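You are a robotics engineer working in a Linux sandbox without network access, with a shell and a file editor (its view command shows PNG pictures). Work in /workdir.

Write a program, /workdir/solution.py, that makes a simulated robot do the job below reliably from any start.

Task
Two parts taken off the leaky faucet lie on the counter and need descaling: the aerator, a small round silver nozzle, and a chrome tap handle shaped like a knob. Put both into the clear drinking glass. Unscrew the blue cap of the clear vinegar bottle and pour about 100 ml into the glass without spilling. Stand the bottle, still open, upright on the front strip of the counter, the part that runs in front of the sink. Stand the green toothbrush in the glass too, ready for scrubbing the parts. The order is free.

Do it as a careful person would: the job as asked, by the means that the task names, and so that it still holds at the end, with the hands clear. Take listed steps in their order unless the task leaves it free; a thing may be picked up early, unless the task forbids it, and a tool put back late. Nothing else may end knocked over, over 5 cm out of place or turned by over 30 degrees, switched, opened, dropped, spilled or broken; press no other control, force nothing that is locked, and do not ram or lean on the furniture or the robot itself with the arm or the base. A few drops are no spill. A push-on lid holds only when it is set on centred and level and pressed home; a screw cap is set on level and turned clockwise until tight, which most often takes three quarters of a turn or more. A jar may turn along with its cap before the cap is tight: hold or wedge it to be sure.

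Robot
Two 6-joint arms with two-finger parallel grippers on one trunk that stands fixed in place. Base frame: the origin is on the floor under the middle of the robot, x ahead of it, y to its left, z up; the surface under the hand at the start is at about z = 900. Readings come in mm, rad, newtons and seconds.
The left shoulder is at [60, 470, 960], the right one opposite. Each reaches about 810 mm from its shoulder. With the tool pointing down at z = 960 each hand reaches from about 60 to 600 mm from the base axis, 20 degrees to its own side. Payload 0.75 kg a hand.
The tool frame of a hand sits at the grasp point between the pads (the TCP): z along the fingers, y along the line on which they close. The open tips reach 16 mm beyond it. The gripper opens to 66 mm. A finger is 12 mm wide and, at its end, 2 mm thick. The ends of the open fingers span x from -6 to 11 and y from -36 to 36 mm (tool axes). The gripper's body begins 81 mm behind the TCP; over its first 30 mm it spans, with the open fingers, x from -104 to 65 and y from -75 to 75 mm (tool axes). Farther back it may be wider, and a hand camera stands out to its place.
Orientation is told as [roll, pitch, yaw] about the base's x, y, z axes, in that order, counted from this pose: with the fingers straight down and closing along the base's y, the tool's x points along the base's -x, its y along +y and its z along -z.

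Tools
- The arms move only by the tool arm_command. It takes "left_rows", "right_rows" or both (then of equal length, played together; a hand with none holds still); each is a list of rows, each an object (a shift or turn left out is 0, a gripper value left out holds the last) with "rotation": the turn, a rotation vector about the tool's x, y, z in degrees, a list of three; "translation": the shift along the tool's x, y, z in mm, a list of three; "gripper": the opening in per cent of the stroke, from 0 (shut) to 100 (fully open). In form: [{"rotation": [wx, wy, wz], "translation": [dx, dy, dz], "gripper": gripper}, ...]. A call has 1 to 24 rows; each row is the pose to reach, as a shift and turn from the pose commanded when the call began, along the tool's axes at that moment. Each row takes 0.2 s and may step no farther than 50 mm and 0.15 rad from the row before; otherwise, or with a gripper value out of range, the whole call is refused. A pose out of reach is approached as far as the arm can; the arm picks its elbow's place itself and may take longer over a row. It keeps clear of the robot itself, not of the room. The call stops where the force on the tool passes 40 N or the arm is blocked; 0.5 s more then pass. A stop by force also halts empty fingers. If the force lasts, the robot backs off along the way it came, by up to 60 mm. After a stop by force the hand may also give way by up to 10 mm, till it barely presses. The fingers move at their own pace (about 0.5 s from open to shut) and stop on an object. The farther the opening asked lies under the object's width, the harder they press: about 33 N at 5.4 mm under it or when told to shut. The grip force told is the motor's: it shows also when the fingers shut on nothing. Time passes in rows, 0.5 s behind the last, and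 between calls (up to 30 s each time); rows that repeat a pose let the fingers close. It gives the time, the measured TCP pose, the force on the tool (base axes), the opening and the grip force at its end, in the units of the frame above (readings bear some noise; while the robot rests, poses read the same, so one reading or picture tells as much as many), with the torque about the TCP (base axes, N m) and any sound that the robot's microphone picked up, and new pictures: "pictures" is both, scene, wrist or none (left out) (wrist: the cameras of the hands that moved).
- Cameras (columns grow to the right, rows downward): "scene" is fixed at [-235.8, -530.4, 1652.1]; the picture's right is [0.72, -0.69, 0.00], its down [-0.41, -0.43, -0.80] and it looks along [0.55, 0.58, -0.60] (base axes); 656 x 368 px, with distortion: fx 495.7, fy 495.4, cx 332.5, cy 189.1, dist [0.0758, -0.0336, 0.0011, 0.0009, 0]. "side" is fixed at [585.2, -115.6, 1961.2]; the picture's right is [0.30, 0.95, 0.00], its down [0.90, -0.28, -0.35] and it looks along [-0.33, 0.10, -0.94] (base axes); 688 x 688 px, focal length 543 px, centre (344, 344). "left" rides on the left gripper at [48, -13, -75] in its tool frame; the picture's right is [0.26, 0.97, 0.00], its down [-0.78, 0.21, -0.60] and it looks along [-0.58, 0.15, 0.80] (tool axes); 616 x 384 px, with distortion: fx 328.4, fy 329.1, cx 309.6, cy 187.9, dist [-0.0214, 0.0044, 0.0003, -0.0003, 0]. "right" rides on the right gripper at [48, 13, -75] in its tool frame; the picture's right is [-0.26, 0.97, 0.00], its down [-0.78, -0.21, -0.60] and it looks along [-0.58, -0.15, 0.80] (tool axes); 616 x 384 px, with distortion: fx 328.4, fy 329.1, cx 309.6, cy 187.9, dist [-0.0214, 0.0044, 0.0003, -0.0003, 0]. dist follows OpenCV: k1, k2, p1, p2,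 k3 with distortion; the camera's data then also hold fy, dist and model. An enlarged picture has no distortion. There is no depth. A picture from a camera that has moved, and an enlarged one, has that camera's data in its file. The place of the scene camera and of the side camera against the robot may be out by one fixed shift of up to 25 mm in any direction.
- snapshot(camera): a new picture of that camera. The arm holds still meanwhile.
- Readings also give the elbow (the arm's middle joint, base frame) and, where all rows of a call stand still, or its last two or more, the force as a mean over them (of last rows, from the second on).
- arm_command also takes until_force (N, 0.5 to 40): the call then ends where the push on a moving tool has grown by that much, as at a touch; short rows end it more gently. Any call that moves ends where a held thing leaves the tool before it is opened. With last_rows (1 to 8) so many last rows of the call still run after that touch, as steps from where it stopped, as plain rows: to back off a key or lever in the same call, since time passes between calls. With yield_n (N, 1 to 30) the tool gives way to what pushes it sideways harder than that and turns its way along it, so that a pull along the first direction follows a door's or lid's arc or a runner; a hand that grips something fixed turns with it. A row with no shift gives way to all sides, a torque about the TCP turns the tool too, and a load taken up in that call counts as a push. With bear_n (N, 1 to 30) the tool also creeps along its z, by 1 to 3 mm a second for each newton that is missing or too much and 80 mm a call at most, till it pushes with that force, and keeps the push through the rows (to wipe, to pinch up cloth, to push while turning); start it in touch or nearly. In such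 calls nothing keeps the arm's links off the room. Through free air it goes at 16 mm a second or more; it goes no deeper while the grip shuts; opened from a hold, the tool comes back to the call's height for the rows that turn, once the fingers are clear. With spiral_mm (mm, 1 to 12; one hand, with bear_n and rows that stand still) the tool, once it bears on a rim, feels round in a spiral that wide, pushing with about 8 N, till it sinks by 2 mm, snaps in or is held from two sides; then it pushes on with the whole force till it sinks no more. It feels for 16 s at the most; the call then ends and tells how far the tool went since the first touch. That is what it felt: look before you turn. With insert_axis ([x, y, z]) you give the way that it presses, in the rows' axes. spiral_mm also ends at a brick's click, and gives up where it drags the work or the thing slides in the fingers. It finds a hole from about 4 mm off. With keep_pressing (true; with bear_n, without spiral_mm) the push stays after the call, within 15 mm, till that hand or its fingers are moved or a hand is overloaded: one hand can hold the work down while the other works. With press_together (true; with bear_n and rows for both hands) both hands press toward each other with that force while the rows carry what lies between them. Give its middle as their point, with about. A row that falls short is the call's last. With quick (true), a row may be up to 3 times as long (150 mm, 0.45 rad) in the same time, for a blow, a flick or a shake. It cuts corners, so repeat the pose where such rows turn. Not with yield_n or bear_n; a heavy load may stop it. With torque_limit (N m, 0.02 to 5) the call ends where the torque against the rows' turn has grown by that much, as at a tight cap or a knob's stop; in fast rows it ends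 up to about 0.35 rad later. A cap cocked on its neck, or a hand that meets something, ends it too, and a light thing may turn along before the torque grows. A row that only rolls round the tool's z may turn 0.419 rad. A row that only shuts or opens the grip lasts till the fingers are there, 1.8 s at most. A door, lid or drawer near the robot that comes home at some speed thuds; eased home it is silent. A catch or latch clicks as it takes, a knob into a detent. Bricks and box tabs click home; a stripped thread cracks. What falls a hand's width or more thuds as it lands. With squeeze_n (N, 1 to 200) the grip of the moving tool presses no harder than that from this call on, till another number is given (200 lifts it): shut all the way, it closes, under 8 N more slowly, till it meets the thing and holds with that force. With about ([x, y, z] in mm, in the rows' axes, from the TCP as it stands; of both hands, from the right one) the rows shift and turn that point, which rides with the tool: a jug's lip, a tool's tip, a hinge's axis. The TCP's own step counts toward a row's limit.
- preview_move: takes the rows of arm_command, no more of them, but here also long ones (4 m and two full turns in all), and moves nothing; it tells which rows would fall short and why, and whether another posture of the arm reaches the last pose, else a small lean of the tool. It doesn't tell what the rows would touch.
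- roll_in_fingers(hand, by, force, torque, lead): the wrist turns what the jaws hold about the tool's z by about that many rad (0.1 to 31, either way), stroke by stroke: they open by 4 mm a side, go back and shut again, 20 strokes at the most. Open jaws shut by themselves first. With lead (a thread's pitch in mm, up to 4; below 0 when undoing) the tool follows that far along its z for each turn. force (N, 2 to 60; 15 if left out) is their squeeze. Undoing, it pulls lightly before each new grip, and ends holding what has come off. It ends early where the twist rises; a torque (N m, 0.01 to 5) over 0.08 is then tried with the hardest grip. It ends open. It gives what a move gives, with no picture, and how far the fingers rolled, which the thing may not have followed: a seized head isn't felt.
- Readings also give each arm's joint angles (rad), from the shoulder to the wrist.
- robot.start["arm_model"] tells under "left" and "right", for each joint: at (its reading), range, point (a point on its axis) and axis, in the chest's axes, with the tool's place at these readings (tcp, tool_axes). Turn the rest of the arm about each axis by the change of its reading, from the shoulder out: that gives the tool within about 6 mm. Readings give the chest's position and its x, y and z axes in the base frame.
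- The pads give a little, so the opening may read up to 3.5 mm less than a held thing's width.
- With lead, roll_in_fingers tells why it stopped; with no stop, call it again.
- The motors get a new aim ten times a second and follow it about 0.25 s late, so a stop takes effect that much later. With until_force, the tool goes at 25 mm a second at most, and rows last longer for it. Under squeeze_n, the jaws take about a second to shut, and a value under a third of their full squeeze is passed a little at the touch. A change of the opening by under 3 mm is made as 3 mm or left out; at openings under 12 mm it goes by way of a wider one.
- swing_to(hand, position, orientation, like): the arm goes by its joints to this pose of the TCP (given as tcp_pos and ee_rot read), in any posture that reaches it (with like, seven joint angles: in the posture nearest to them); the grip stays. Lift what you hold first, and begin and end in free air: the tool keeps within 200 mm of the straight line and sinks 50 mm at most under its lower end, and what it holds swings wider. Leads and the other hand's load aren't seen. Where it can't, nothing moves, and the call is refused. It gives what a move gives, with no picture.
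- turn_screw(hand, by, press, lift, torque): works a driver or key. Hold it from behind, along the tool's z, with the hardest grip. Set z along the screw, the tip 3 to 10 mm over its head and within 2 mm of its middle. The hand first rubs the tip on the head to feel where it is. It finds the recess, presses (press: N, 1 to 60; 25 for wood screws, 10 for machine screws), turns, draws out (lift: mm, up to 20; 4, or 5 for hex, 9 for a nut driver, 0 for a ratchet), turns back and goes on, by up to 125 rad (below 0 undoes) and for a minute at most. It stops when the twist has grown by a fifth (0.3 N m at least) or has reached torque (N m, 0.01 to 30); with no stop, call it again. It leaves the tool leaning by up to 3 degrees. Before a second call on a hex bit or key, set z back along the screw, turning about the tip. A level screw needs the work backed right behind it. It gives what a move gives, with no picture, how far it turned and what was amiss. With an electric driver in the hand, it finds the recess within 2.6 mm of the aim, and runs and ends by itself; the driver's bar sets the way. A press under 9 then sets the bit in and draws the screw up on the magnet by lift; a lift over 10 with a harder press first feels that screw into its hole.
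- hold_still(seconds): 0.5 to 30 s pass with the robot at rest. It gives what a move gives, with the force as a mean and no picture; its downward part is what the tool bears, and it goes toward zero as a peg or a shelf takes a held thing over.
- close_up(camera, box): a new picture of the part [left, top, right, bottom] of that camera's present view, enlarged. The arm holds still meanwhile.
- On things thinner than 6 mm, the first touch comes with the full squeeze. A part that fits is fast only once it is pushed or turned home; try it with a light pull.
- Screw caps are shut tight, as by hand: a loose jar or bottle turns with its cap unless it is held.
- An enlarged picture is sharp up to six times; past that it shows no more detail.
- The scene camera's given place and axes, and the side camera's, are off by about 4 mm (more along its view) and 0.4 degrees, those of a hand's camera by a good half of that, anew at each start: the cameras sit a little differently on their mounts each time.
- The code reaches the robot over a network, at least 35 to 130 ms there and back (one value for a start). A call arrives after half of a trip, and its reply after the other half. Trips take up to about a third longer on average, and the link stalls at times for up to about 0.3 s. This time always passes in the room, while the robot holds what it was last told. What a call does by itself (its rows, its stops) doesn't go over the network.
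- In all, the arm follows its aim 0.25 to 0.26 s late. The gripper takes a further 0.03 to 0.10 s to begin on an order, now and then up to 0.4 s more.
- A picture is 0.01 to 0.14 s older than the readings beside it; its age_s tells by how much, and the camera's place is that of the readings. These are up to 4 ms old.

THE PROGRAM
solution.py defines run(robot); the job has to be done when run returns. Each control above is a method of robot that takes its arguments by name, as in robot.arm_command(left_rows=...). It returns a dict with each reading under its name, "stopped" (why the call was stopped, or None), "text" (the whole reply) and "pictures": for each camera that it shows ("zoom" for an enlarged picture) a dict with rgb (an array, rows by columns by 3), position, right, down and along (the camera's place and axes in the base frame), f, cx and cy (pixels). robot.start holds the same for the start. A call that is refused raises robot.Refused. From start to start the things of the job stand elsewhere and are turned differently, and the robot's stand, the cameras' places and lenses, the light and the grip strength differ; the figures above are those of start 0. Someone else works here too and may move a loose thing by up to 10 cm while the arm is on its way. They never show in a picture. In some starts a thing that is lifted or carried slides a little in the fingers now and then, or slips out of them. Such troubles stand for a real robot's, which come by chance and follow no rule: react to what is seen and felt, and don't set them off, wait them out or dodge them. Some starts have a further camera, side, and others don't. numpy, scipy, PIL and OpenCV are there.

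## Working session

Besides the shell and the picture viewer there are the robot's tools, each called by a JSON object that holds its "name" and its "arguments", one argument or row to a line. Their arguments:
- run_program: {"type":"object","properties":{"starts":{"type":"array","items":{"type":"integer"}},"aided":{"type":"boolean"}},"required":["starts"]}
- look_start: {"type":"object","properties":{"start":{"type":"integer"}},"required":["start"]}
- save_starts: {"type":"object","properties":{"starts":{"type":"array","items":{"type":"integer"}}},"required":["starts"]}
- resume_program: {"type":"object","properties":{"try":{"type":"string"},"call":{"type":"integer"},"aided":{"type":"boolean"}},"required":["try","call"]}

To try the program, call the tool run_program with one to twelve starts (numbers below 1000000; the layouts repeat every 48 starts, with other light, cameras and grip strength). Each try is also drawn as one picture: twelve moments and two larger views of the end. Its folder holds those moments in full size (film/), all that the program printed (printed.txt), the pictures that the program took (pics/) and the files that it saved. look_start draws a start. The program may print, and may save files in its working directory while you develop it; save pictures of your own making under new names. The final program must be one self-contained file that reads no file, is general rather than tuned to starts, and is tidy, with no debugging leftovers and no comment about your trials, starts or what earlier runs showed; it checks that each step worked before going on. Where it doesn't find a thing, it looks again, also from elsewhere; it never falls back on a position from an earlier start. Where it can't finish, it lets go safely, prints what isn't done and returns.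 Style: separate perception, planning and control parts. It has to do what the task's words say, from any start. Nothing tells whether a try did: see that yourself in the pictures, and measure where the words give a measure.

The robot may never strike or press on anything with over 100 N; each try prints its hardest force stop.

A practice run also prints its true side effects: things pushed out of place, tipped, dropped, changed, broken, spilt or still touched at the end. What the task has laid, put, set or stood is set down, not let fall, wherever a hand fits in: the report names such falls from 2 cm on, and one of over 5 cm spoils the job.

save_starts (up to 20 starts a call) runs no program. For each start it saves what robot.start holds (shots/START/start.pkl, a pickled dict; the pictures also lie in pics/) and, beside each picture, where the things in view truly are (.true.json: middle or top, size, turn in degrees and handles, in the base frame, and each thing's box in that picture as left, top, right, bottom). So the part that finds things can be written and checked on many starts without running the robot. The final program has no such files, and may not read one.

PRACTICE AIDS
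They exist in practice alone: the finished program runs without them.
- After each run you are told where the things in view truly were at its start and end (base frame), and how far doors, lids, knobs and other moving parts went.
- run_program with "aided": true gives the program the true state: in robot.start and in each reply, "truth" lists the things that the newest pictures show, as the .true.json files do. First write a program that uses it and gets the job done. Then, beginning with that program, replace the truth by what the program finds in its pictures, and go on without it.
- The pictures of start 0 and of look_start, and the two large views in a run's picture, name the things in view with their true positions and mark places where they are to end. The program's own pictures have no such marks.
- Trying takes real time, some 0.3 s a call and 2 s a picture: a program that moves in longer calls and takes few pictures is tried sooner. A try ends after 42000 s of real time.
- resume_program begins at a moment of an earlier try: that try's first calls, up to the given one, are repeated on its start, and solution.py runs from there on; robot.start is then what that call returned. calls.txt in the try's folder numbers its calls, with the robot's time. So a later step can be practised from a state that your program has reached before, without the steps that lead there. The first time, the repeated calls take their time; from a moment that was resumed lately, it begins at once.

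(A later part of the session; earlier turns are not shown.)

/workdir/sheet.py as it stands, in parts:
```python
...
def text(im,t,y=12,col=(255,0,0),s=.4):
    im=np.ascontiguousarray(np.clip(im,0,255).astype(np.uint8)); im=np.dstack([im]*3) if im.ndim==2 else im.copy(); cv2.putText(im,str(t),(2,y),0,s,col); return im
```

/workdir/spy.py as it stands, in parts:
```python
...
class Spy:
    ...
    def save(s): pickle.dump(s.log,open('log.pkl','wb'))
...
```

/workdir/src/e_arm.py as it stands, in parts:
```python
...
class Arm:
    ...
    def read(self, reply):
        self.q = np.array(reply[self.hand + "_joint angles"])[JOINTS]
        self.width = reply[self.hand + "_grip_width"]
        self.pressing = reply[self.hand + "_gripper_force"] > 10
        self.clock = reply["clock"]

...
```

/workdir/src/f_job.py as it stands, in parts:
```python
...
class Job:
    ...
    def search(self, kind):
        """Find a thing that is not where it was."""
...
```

View /workdir/v/ends048.png

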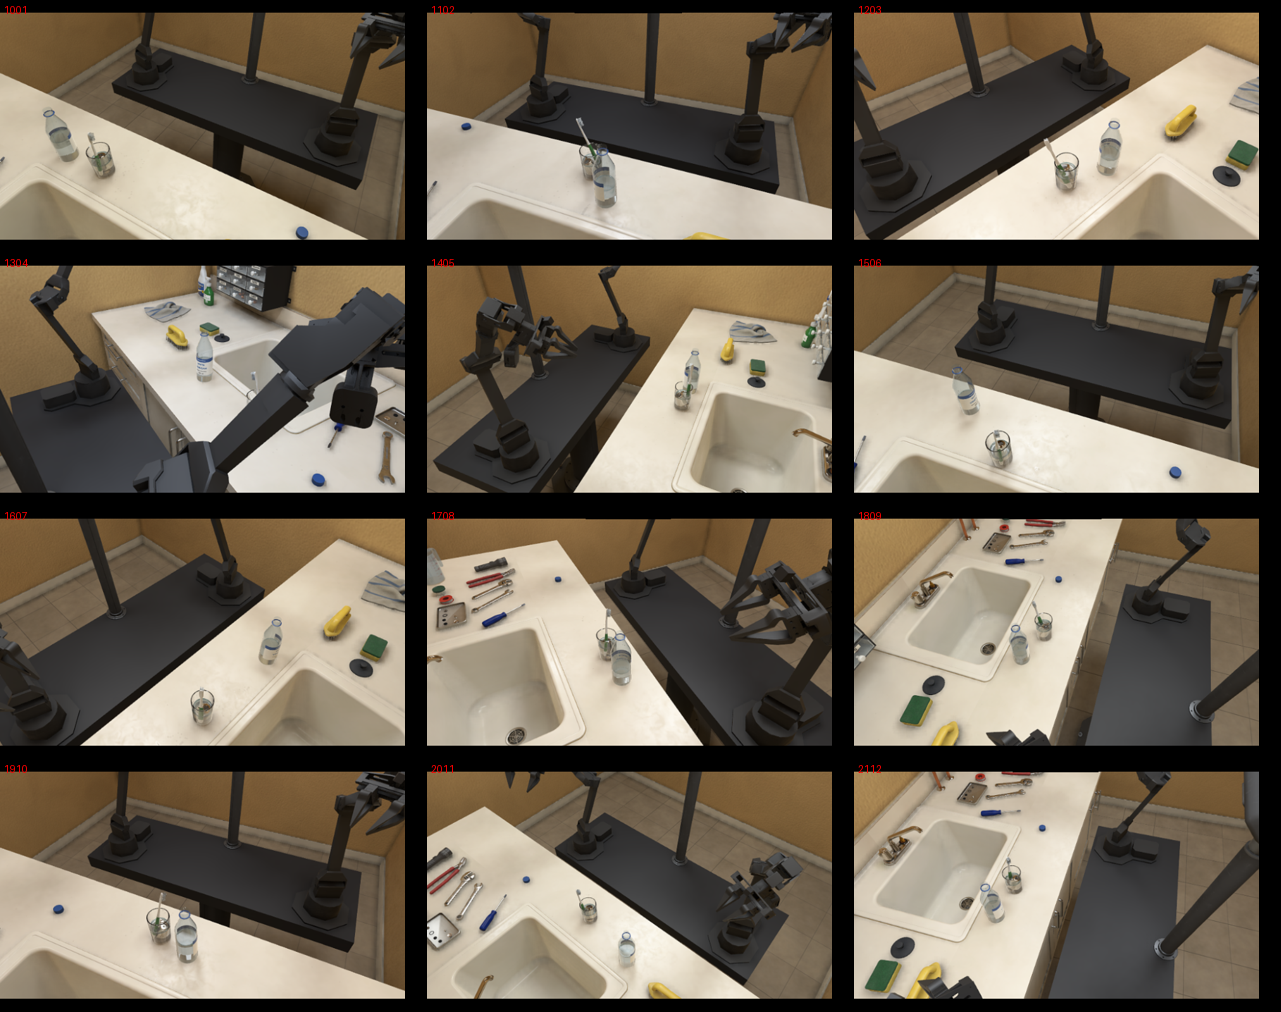

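View /workdir/runs/048_start1708/film.png

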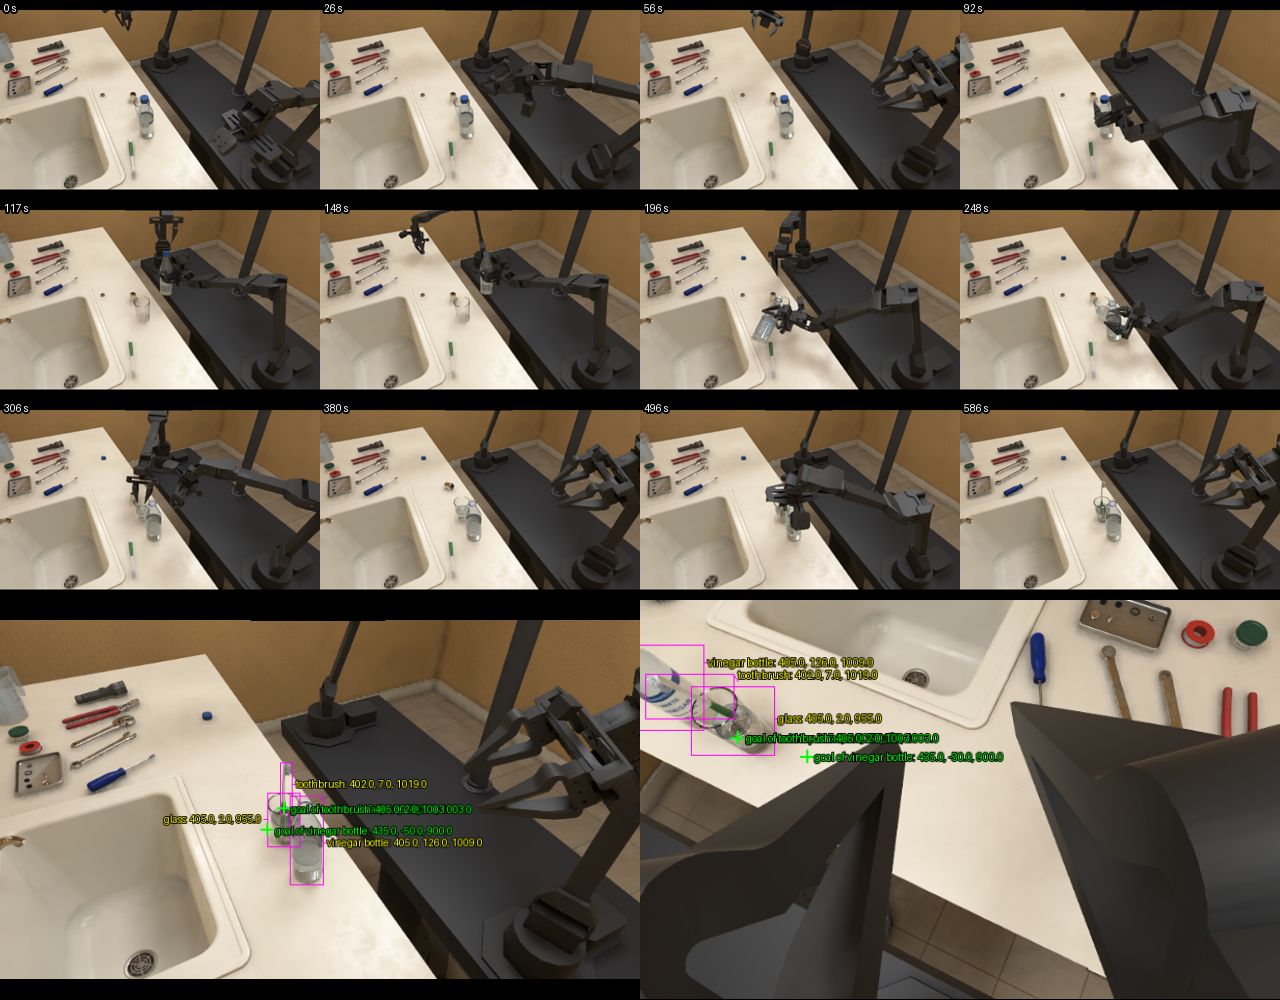

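```bash
cd /workdir && export OMP_NUM_THREADS=1 && python - <<'E'
import glob,re,os
from PIL import Image, ImageDraw
runs=sorted(glob.glob('runs/048_start*'))
W=320
sheet=Image.new('RGB',(W*4,W*3))
for i,r in enumerate(runs):
    z=sorted(int(os.path.basename(f)[:3]) for f in glob.glob(r+'/pics/*_zoom.png'))
    # the pour is the longest run of close-ups with small gaps
    groups=[[z[0]]]
    for a,b in zip(z,z[1:]):
        (groups[-1].append(b) if b-a<=8 else groups.append([b]))
    g=max(groups,key=len)
    t=Image.open(f'{r}/pics/{g[-1]:03d}_zoom.png').convert('RGB'); t.thumbnail((W,W))
    ml=re.search(r'about (\d+)',open(r+'/printed.txt').read()).group(1)
    ImageDraw.Draw(t).text((4,4),f'{r[-4:]} #{g[-1]} {ml} ml',fill=(255,0,0))
    sheet.paste(t,((i%4)*W,(i//4)*W))
sheet.save('v/lv048.png')
sheet=Image.new('RGB',(W*4,W))
for i,n in enumerate((350,354,380,440)):
    t=Image.open(f'runs/048_start1203/pics/{n}_zoom.png').convert('RGB'); t.thumbnail((W,W))
    ImageDraw.Draw(t).text((4,4),str(n),fill=(255,0,0)); sheet.paste(t,(i*W,0))
sheet.save('v/slip1203.png')
E
grep -n "def liquid_in" -A32 src/c_find.py; grep -n "def bottle_keeps" -B3 -A16 src/*.py | cut -d- -f3- | head -40
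```

```text
291:def liquid_in(view, glass):
292-    """The ml in the glass, and how distinct the edge of the surface is: it is darker and bluer than the counter."""
293-    levels = np.arange(GLASS_FLOOR - 2, RIM - 25, 0.5)
294-    radii = np.interp(levels - COUNTER, *GLASS.T) - GLASS_WALL
295-    tone = np.log(blur(view.tone, max(0.5, 0.4 * view.scale(place(glass)))) + 0.05)
296-    tinge = tone[..., 2] - tone[..., 0] - 0.3 * tone.mean(2)
297-    steps = []
298-    for side in (1, -1):
299-        around = side * heading(azimuth(place(glass) - view.eye) + deg(np.arange(-56, 57, 4)))
300-        wall = view.sample(tinge, place(glass) + UP * (levels - COUNTER)[:, None, None] + around * radii[:, None, None])
301-        steps.append(np.median(-side * ndimage.gaussian_filter1d(wall, 3.5, axis=0, order=1, mode="nearest"), 1) * 9)
302-    both = np.sqrt(np.prod(ndimage.gaussian_filter1d(np.maximum(steps, 0), 3, axis=1), 0))
303-    volumes = np.cumsum(np.pi * radii ** 2 * 0.5 * (levels > GLASS_FLOOR)) / 1000
304-    return volumes[both.argmax()], both.max()
305-
306-
307-def sightings(views, kind, zone=ZONE):
308-    return [Sighting(view, view.project(point), score) for view in views for point, score in FINDERS[kind](view, zone)]
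309-
310-
311-def agree(seen, z, tolerance):
312-    """The place on level z that most views agree on, with their sightings."""
313-    if not seen:
314-        return None, []
315-    points = np.array([s.view.on_level(s.pixel, z) for s in seen])
316-    best = (0, None, [])
317-    for middle in points:
318-        for _ in range(2):
319-            apart = norm(points - middle)
320-            nearest = {id(seen[i].view): i for i in np.argsort(-apart) if apart[i] < tolerance}
321-            members = list(nearest.values())
322-            middle = np.median(points[members], 0)
323-        support = sum(seen[i].score for i in members)
    return shift(spot) @ attitude(toward, np.pi / 2, side * tilt) @ shift(-lip)


src/d_plan.py:104:def bottle_keeps(tilt):
    """The most ml that stay in the bottle at this tilt."""
    height, across = grid(np.arange(3.5, MOUTH), np.arange(-31.75, 32, 0.5))
    radius = np.where(height > 187, NECK_RADIUS, np.interp(height, *BOTTLE.T) - 1.5)
    under_lip = (height - MOUTH) * np.cos(tilt) + (across + NECK_RADIUS) * np.sin(tilt) < 0
    return np.sqrt(np.maximum(radius ** 2 - across ** 2, 0))[under_lip].sum() / 1000


def wall_gap(points):
    """How near the points (in the glass's frame) come to its wall."""
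    middle = np.interp(points[..., 2], *GLASS.T) - GLASS_WALL / 2
    return np.hypot(norm(points[..., :2]) - middle, np.maximum(points[..., 2] - GLASS[-1, 0], 0)).min(-1) - GLASS_WALL / 2


def finger_edges(opening):
    depth, side, face, edge = grid(np.arange(0, 66, 4.0), [-1, 1], [0, 1], [-1, 1])
    return np.c_[3 + edge * (5.5 + 0.2 * depth), side * (opening / 2 + face * (2 + 0.35 * depth)), 16 - depth]
```

View /workdir/v/lv048.png

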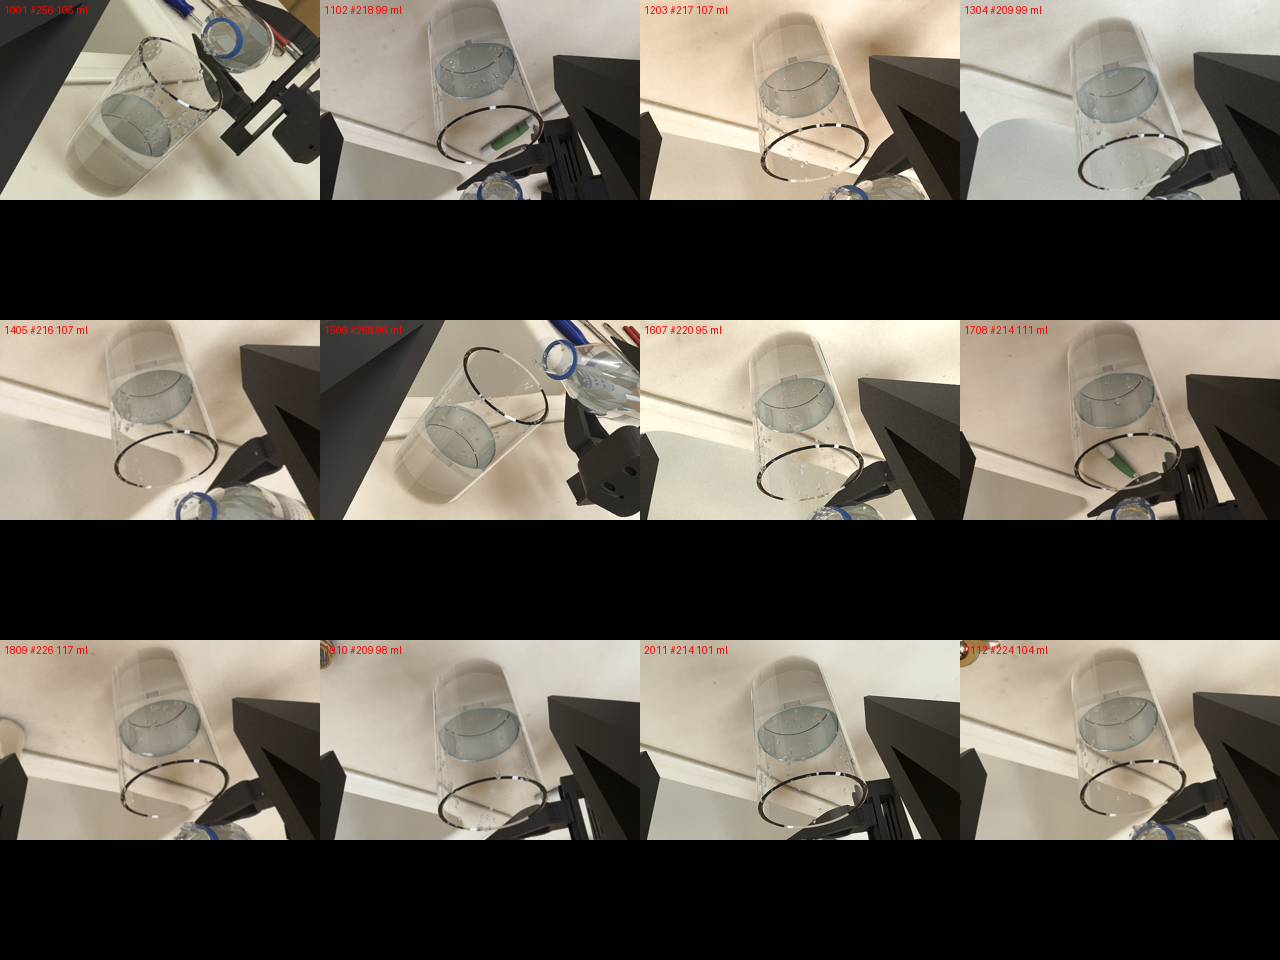

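View /workdir/v/slip1203.png

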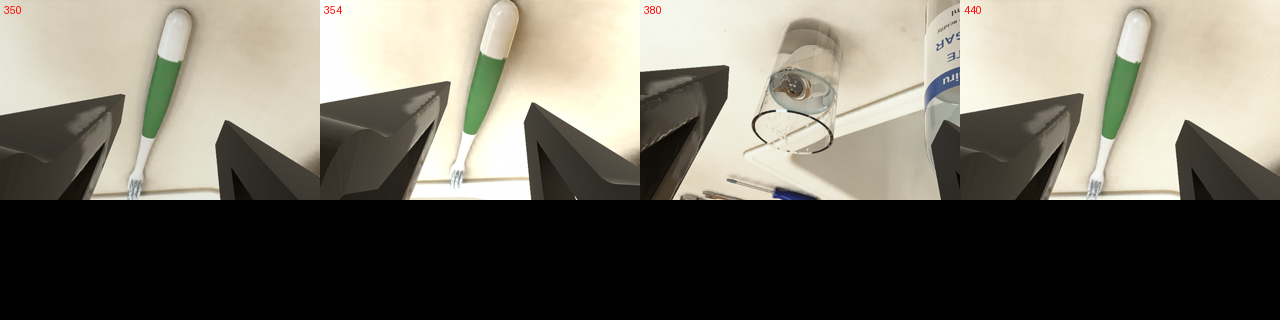

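```bash
cd /workdir && sed -n '435,499p' runs/048_start1203/calls.txt | awk '{printf "%s:%s:%s  ",$1,$2,$4} END{print ""}'; python - <<'E'
from PIL import Image, ImageDraw
W=320
sheet=Image.new('RGB',(W*4,200))
for i,n in enumerate((481,485,536,543)):
    t=Image.open(f'/workdir/runs/048_start1203/pics/{n}_zoom.png').convert('RGB'); t.thumbnail((W,W))
    ImageDraw.Draw(t).text((4,4),str(n),fill=(255,0,0)); sheet.paste(t,(i*W,0))
sheet.save('/workdir/v/slip1203b.png')
E
grep -n -i "open(\|pickle\|truth\|debug\|TODO\|trial\|start [0-9]\|imwrite\|\.save(\|np\.load\|time\.sleep" solution.py; grep -n "print(" solution.py; python -m pyflakes solution.py 2>&1 | head; python - <<'E'
import ast,re,collections
s=open('/workdir/solution.py').read(); t=ast.parse(s)
words=collections.Counter(re.findall(r'[A-Za-z_]\w*',s))
names=[n.name for n in ast.walk(t) if isinstance(n,(ast.FunctionDef,ast.ClassDef))]
for n in t.body:
    if isinstance(n,ast.Assign):
        names+=[x.id for tg in n.targets for x in ast.walk(tg) if isinstance(x,ast.Name)]
    if isinstance(n,(ast.Import,ast.ImportFrom)): names+=[a.asname or a.name for a in n.names]
print('unused:',[n for n in names if words[n]<2])
E
grep -n "#" solution.py | grep -v "=====" | cut -c1-150
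```

```text
435:520.9:arm_command  436:520.9:close_up  437:521.9:arm_command  438:522.9:arm_command  439:523.8:arm_command  440:523.9:close_up  441:525.7:arm_command  442:526.6:arm_command  443:527.6:arm_command  444:528.6:arm_command  445:530.5:arm_command  446:532.3:arm_command  447:533.3:arm_command  448:534.2:arm_command  449:535.2:arm_command  450:536.4:arm_command  451:537.1:arm_command  452:538.0:arm_command  453:538.7:arm_command  454:539.5:arm_command  455:540.2:arm_command  456:541.0:arm_command  457:541.8:arm_command  458:542.5:arm_command  459:543.3:arm_command  460:544.0:arm_command  461:544.8:arm_command  462:545.6:arm_command  463:546.3:arm_command  464:547.1:arm_command  465:547.8:arm_command  466:548.6:arm_command  467:549.4:arm_command  468:550.1:arm_command  469:551.6:arm_command  470:553.2:hold_still  471:554.4:arm_command  472:555.4:hold_still  473:557.0:hold_still  474:560.0:swing_to  475:561.3:hold_still  476:562.6:arm_command  477:564.0:arm_command  478:565.4:arm_command  479:566.8:arm_command  480:568.1:arm_command  481:569.5:arm_command  482:570.8:swing_to  483:572.1:hold_still  484:576.0:swing_to  485:577.3:hold_still  486:578.5:arm_command  487:581.2:swing_to  488:582.6:hold_still  489:582.6:close_up  490:585.3:swing_to  491:586.6:hold_still  492:587.6:arm_command  493:590.3:swing_to  494:591.7:hold_still  495:591.7:close_up  496:594.5:swing_to  497:595.8:hold_still  
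1653:        print(f"The glass holds about {poured:.0f} ml.")
2095:                print(f"Setback: {setback}.")
2125:        print("Nothing is done: the things on the counter were not found.")
2137:    print("Not done: " + "; ".join(undone) + "." if undone else "The job is done.")
python3.13: No module named pyflakes
unused: []
27:PAD = np.array([3.0, 0.0, 12.0])    # the point between the fingertips, in the tool's frame
29:# Solids of revolution are given as (height, radius) rows.
39:FIN = 29.0              # the knob's pointer, from its axis
40:BRUSH = (-58.0, 132.0)  # the toothbrush's tail and head, from the middle of its green grip
42:CAP_MIDDLE = 213.0      # heights on the bottle
48:DOSE = 100.0            # ml
72:# Geometry and kinematics
175:# A thing's origin is on the counter, under its axis; its x points along the pointer or to the brush's head.
184:LYING = shift((-24, 0, 17)) @ spin(1, np.pi / 2)    # the knob fallen over toward x, from the counter under its middle
185:JOINTS = [0, 1, 3, 4, 5, 6]     # the third entry of the robot's joint lists does not move
253:# Perception
270:        self.white = np.full(3, 180.0)      # the counter's colour as this camera sees it
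418:ZONE = np.array([(200.0, -560.0), (770.0, 640.0)])      # the part of the counter that the arms can work on
422:RINGS = {"glass": (RIM, 32.5, 36.5), "knob": (COUNTER + 47, 8, 17), "aerator": (COUNTER + 10, 9, 13.5)}     # level and radii
616:    axes = np.linalg.svd(ray[None])[2]      # along the ray, and across it
774:BLUE_LID = BLUE_CAP[BLUE_CAP[:, 2] >= 220]     # seen from above, the cap's side may be too dark to show its colour
776:KNOB_BACK = np.stack(grid([-14.0], [-6, 0, 6], np.arange(6, 43, 3)), -1)     # its upper side, as it lies
789:        self.shunned = []   # places where a thing could not be set down
878:# Planning
881:Held = namedtuple("Held", "kind pose")      # the thing's pose in the tool's frame
892:FINGER = np.array([4.0, 16, 30, 46, 64])    # depths behind the fingertip
895:# Where the tool stops on its way to a grasp, in the grasp's frame; it looks at the first two.
899:LIFT_REACH = 650.0      # how far out a shoulder lifts the bottle with strength to spare
900:# Tilt of the bottle in degrees, and how far its lip is then short of the glass's middle and over the rim.
923:    if held.kind == "bottle":           # it fills the open hand, which therefore comes in at its neck
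925:    elif held.kind == "toothbrush":     # the looks are at its green grip
927:    else:                               # the looks are from steeply above
1074:        self.merits = {}    # of the holds that have been judged
1137:            cost[(along > 0) & (bank != 0)] = np.inf    # banked fingertips ride over the thin neck
1139:        elif posture is LYING:      # it may go into the glass either way up, so each end is tried as its top
1361:# Control
1374:        self.trusted = False    # whether the thing can be taken to sit in the hand as believed
1576:# The job
1584:OVER_PARTS = 76.0   # mm over the glass's floor
1585:FLOW = 13.0         # ml for each step of the pour
1586:DRY, EMPTIED = deg([60, 98])    # tilts of the bottle at which nothing runs yet, and nothing is left
1688:        self.vouched = {}   # till when a search vouches for a thing's place, although close looks make nothing of it
1694:    # Getting about
1712:    # Finding things
1764:    # Picking and placing
1815:        if not arm.trusted:     # it may hang far lower than believed
1912:    # The steps
2062:    # Setbacks
2094:            except Exception as setback:    # whatever went wrong, the hands must not be left in the midst of it
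```

View /workdir/v/slip1203b.png

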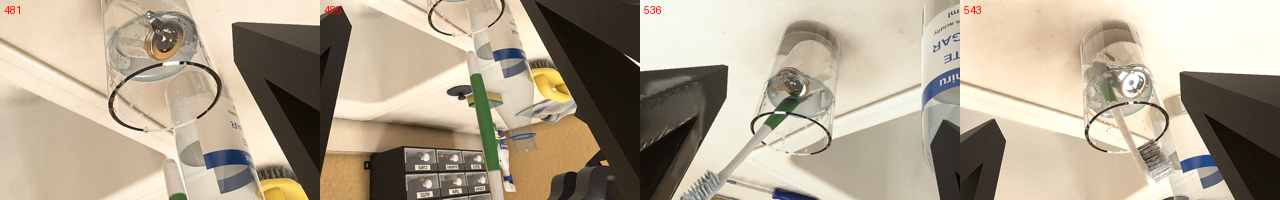

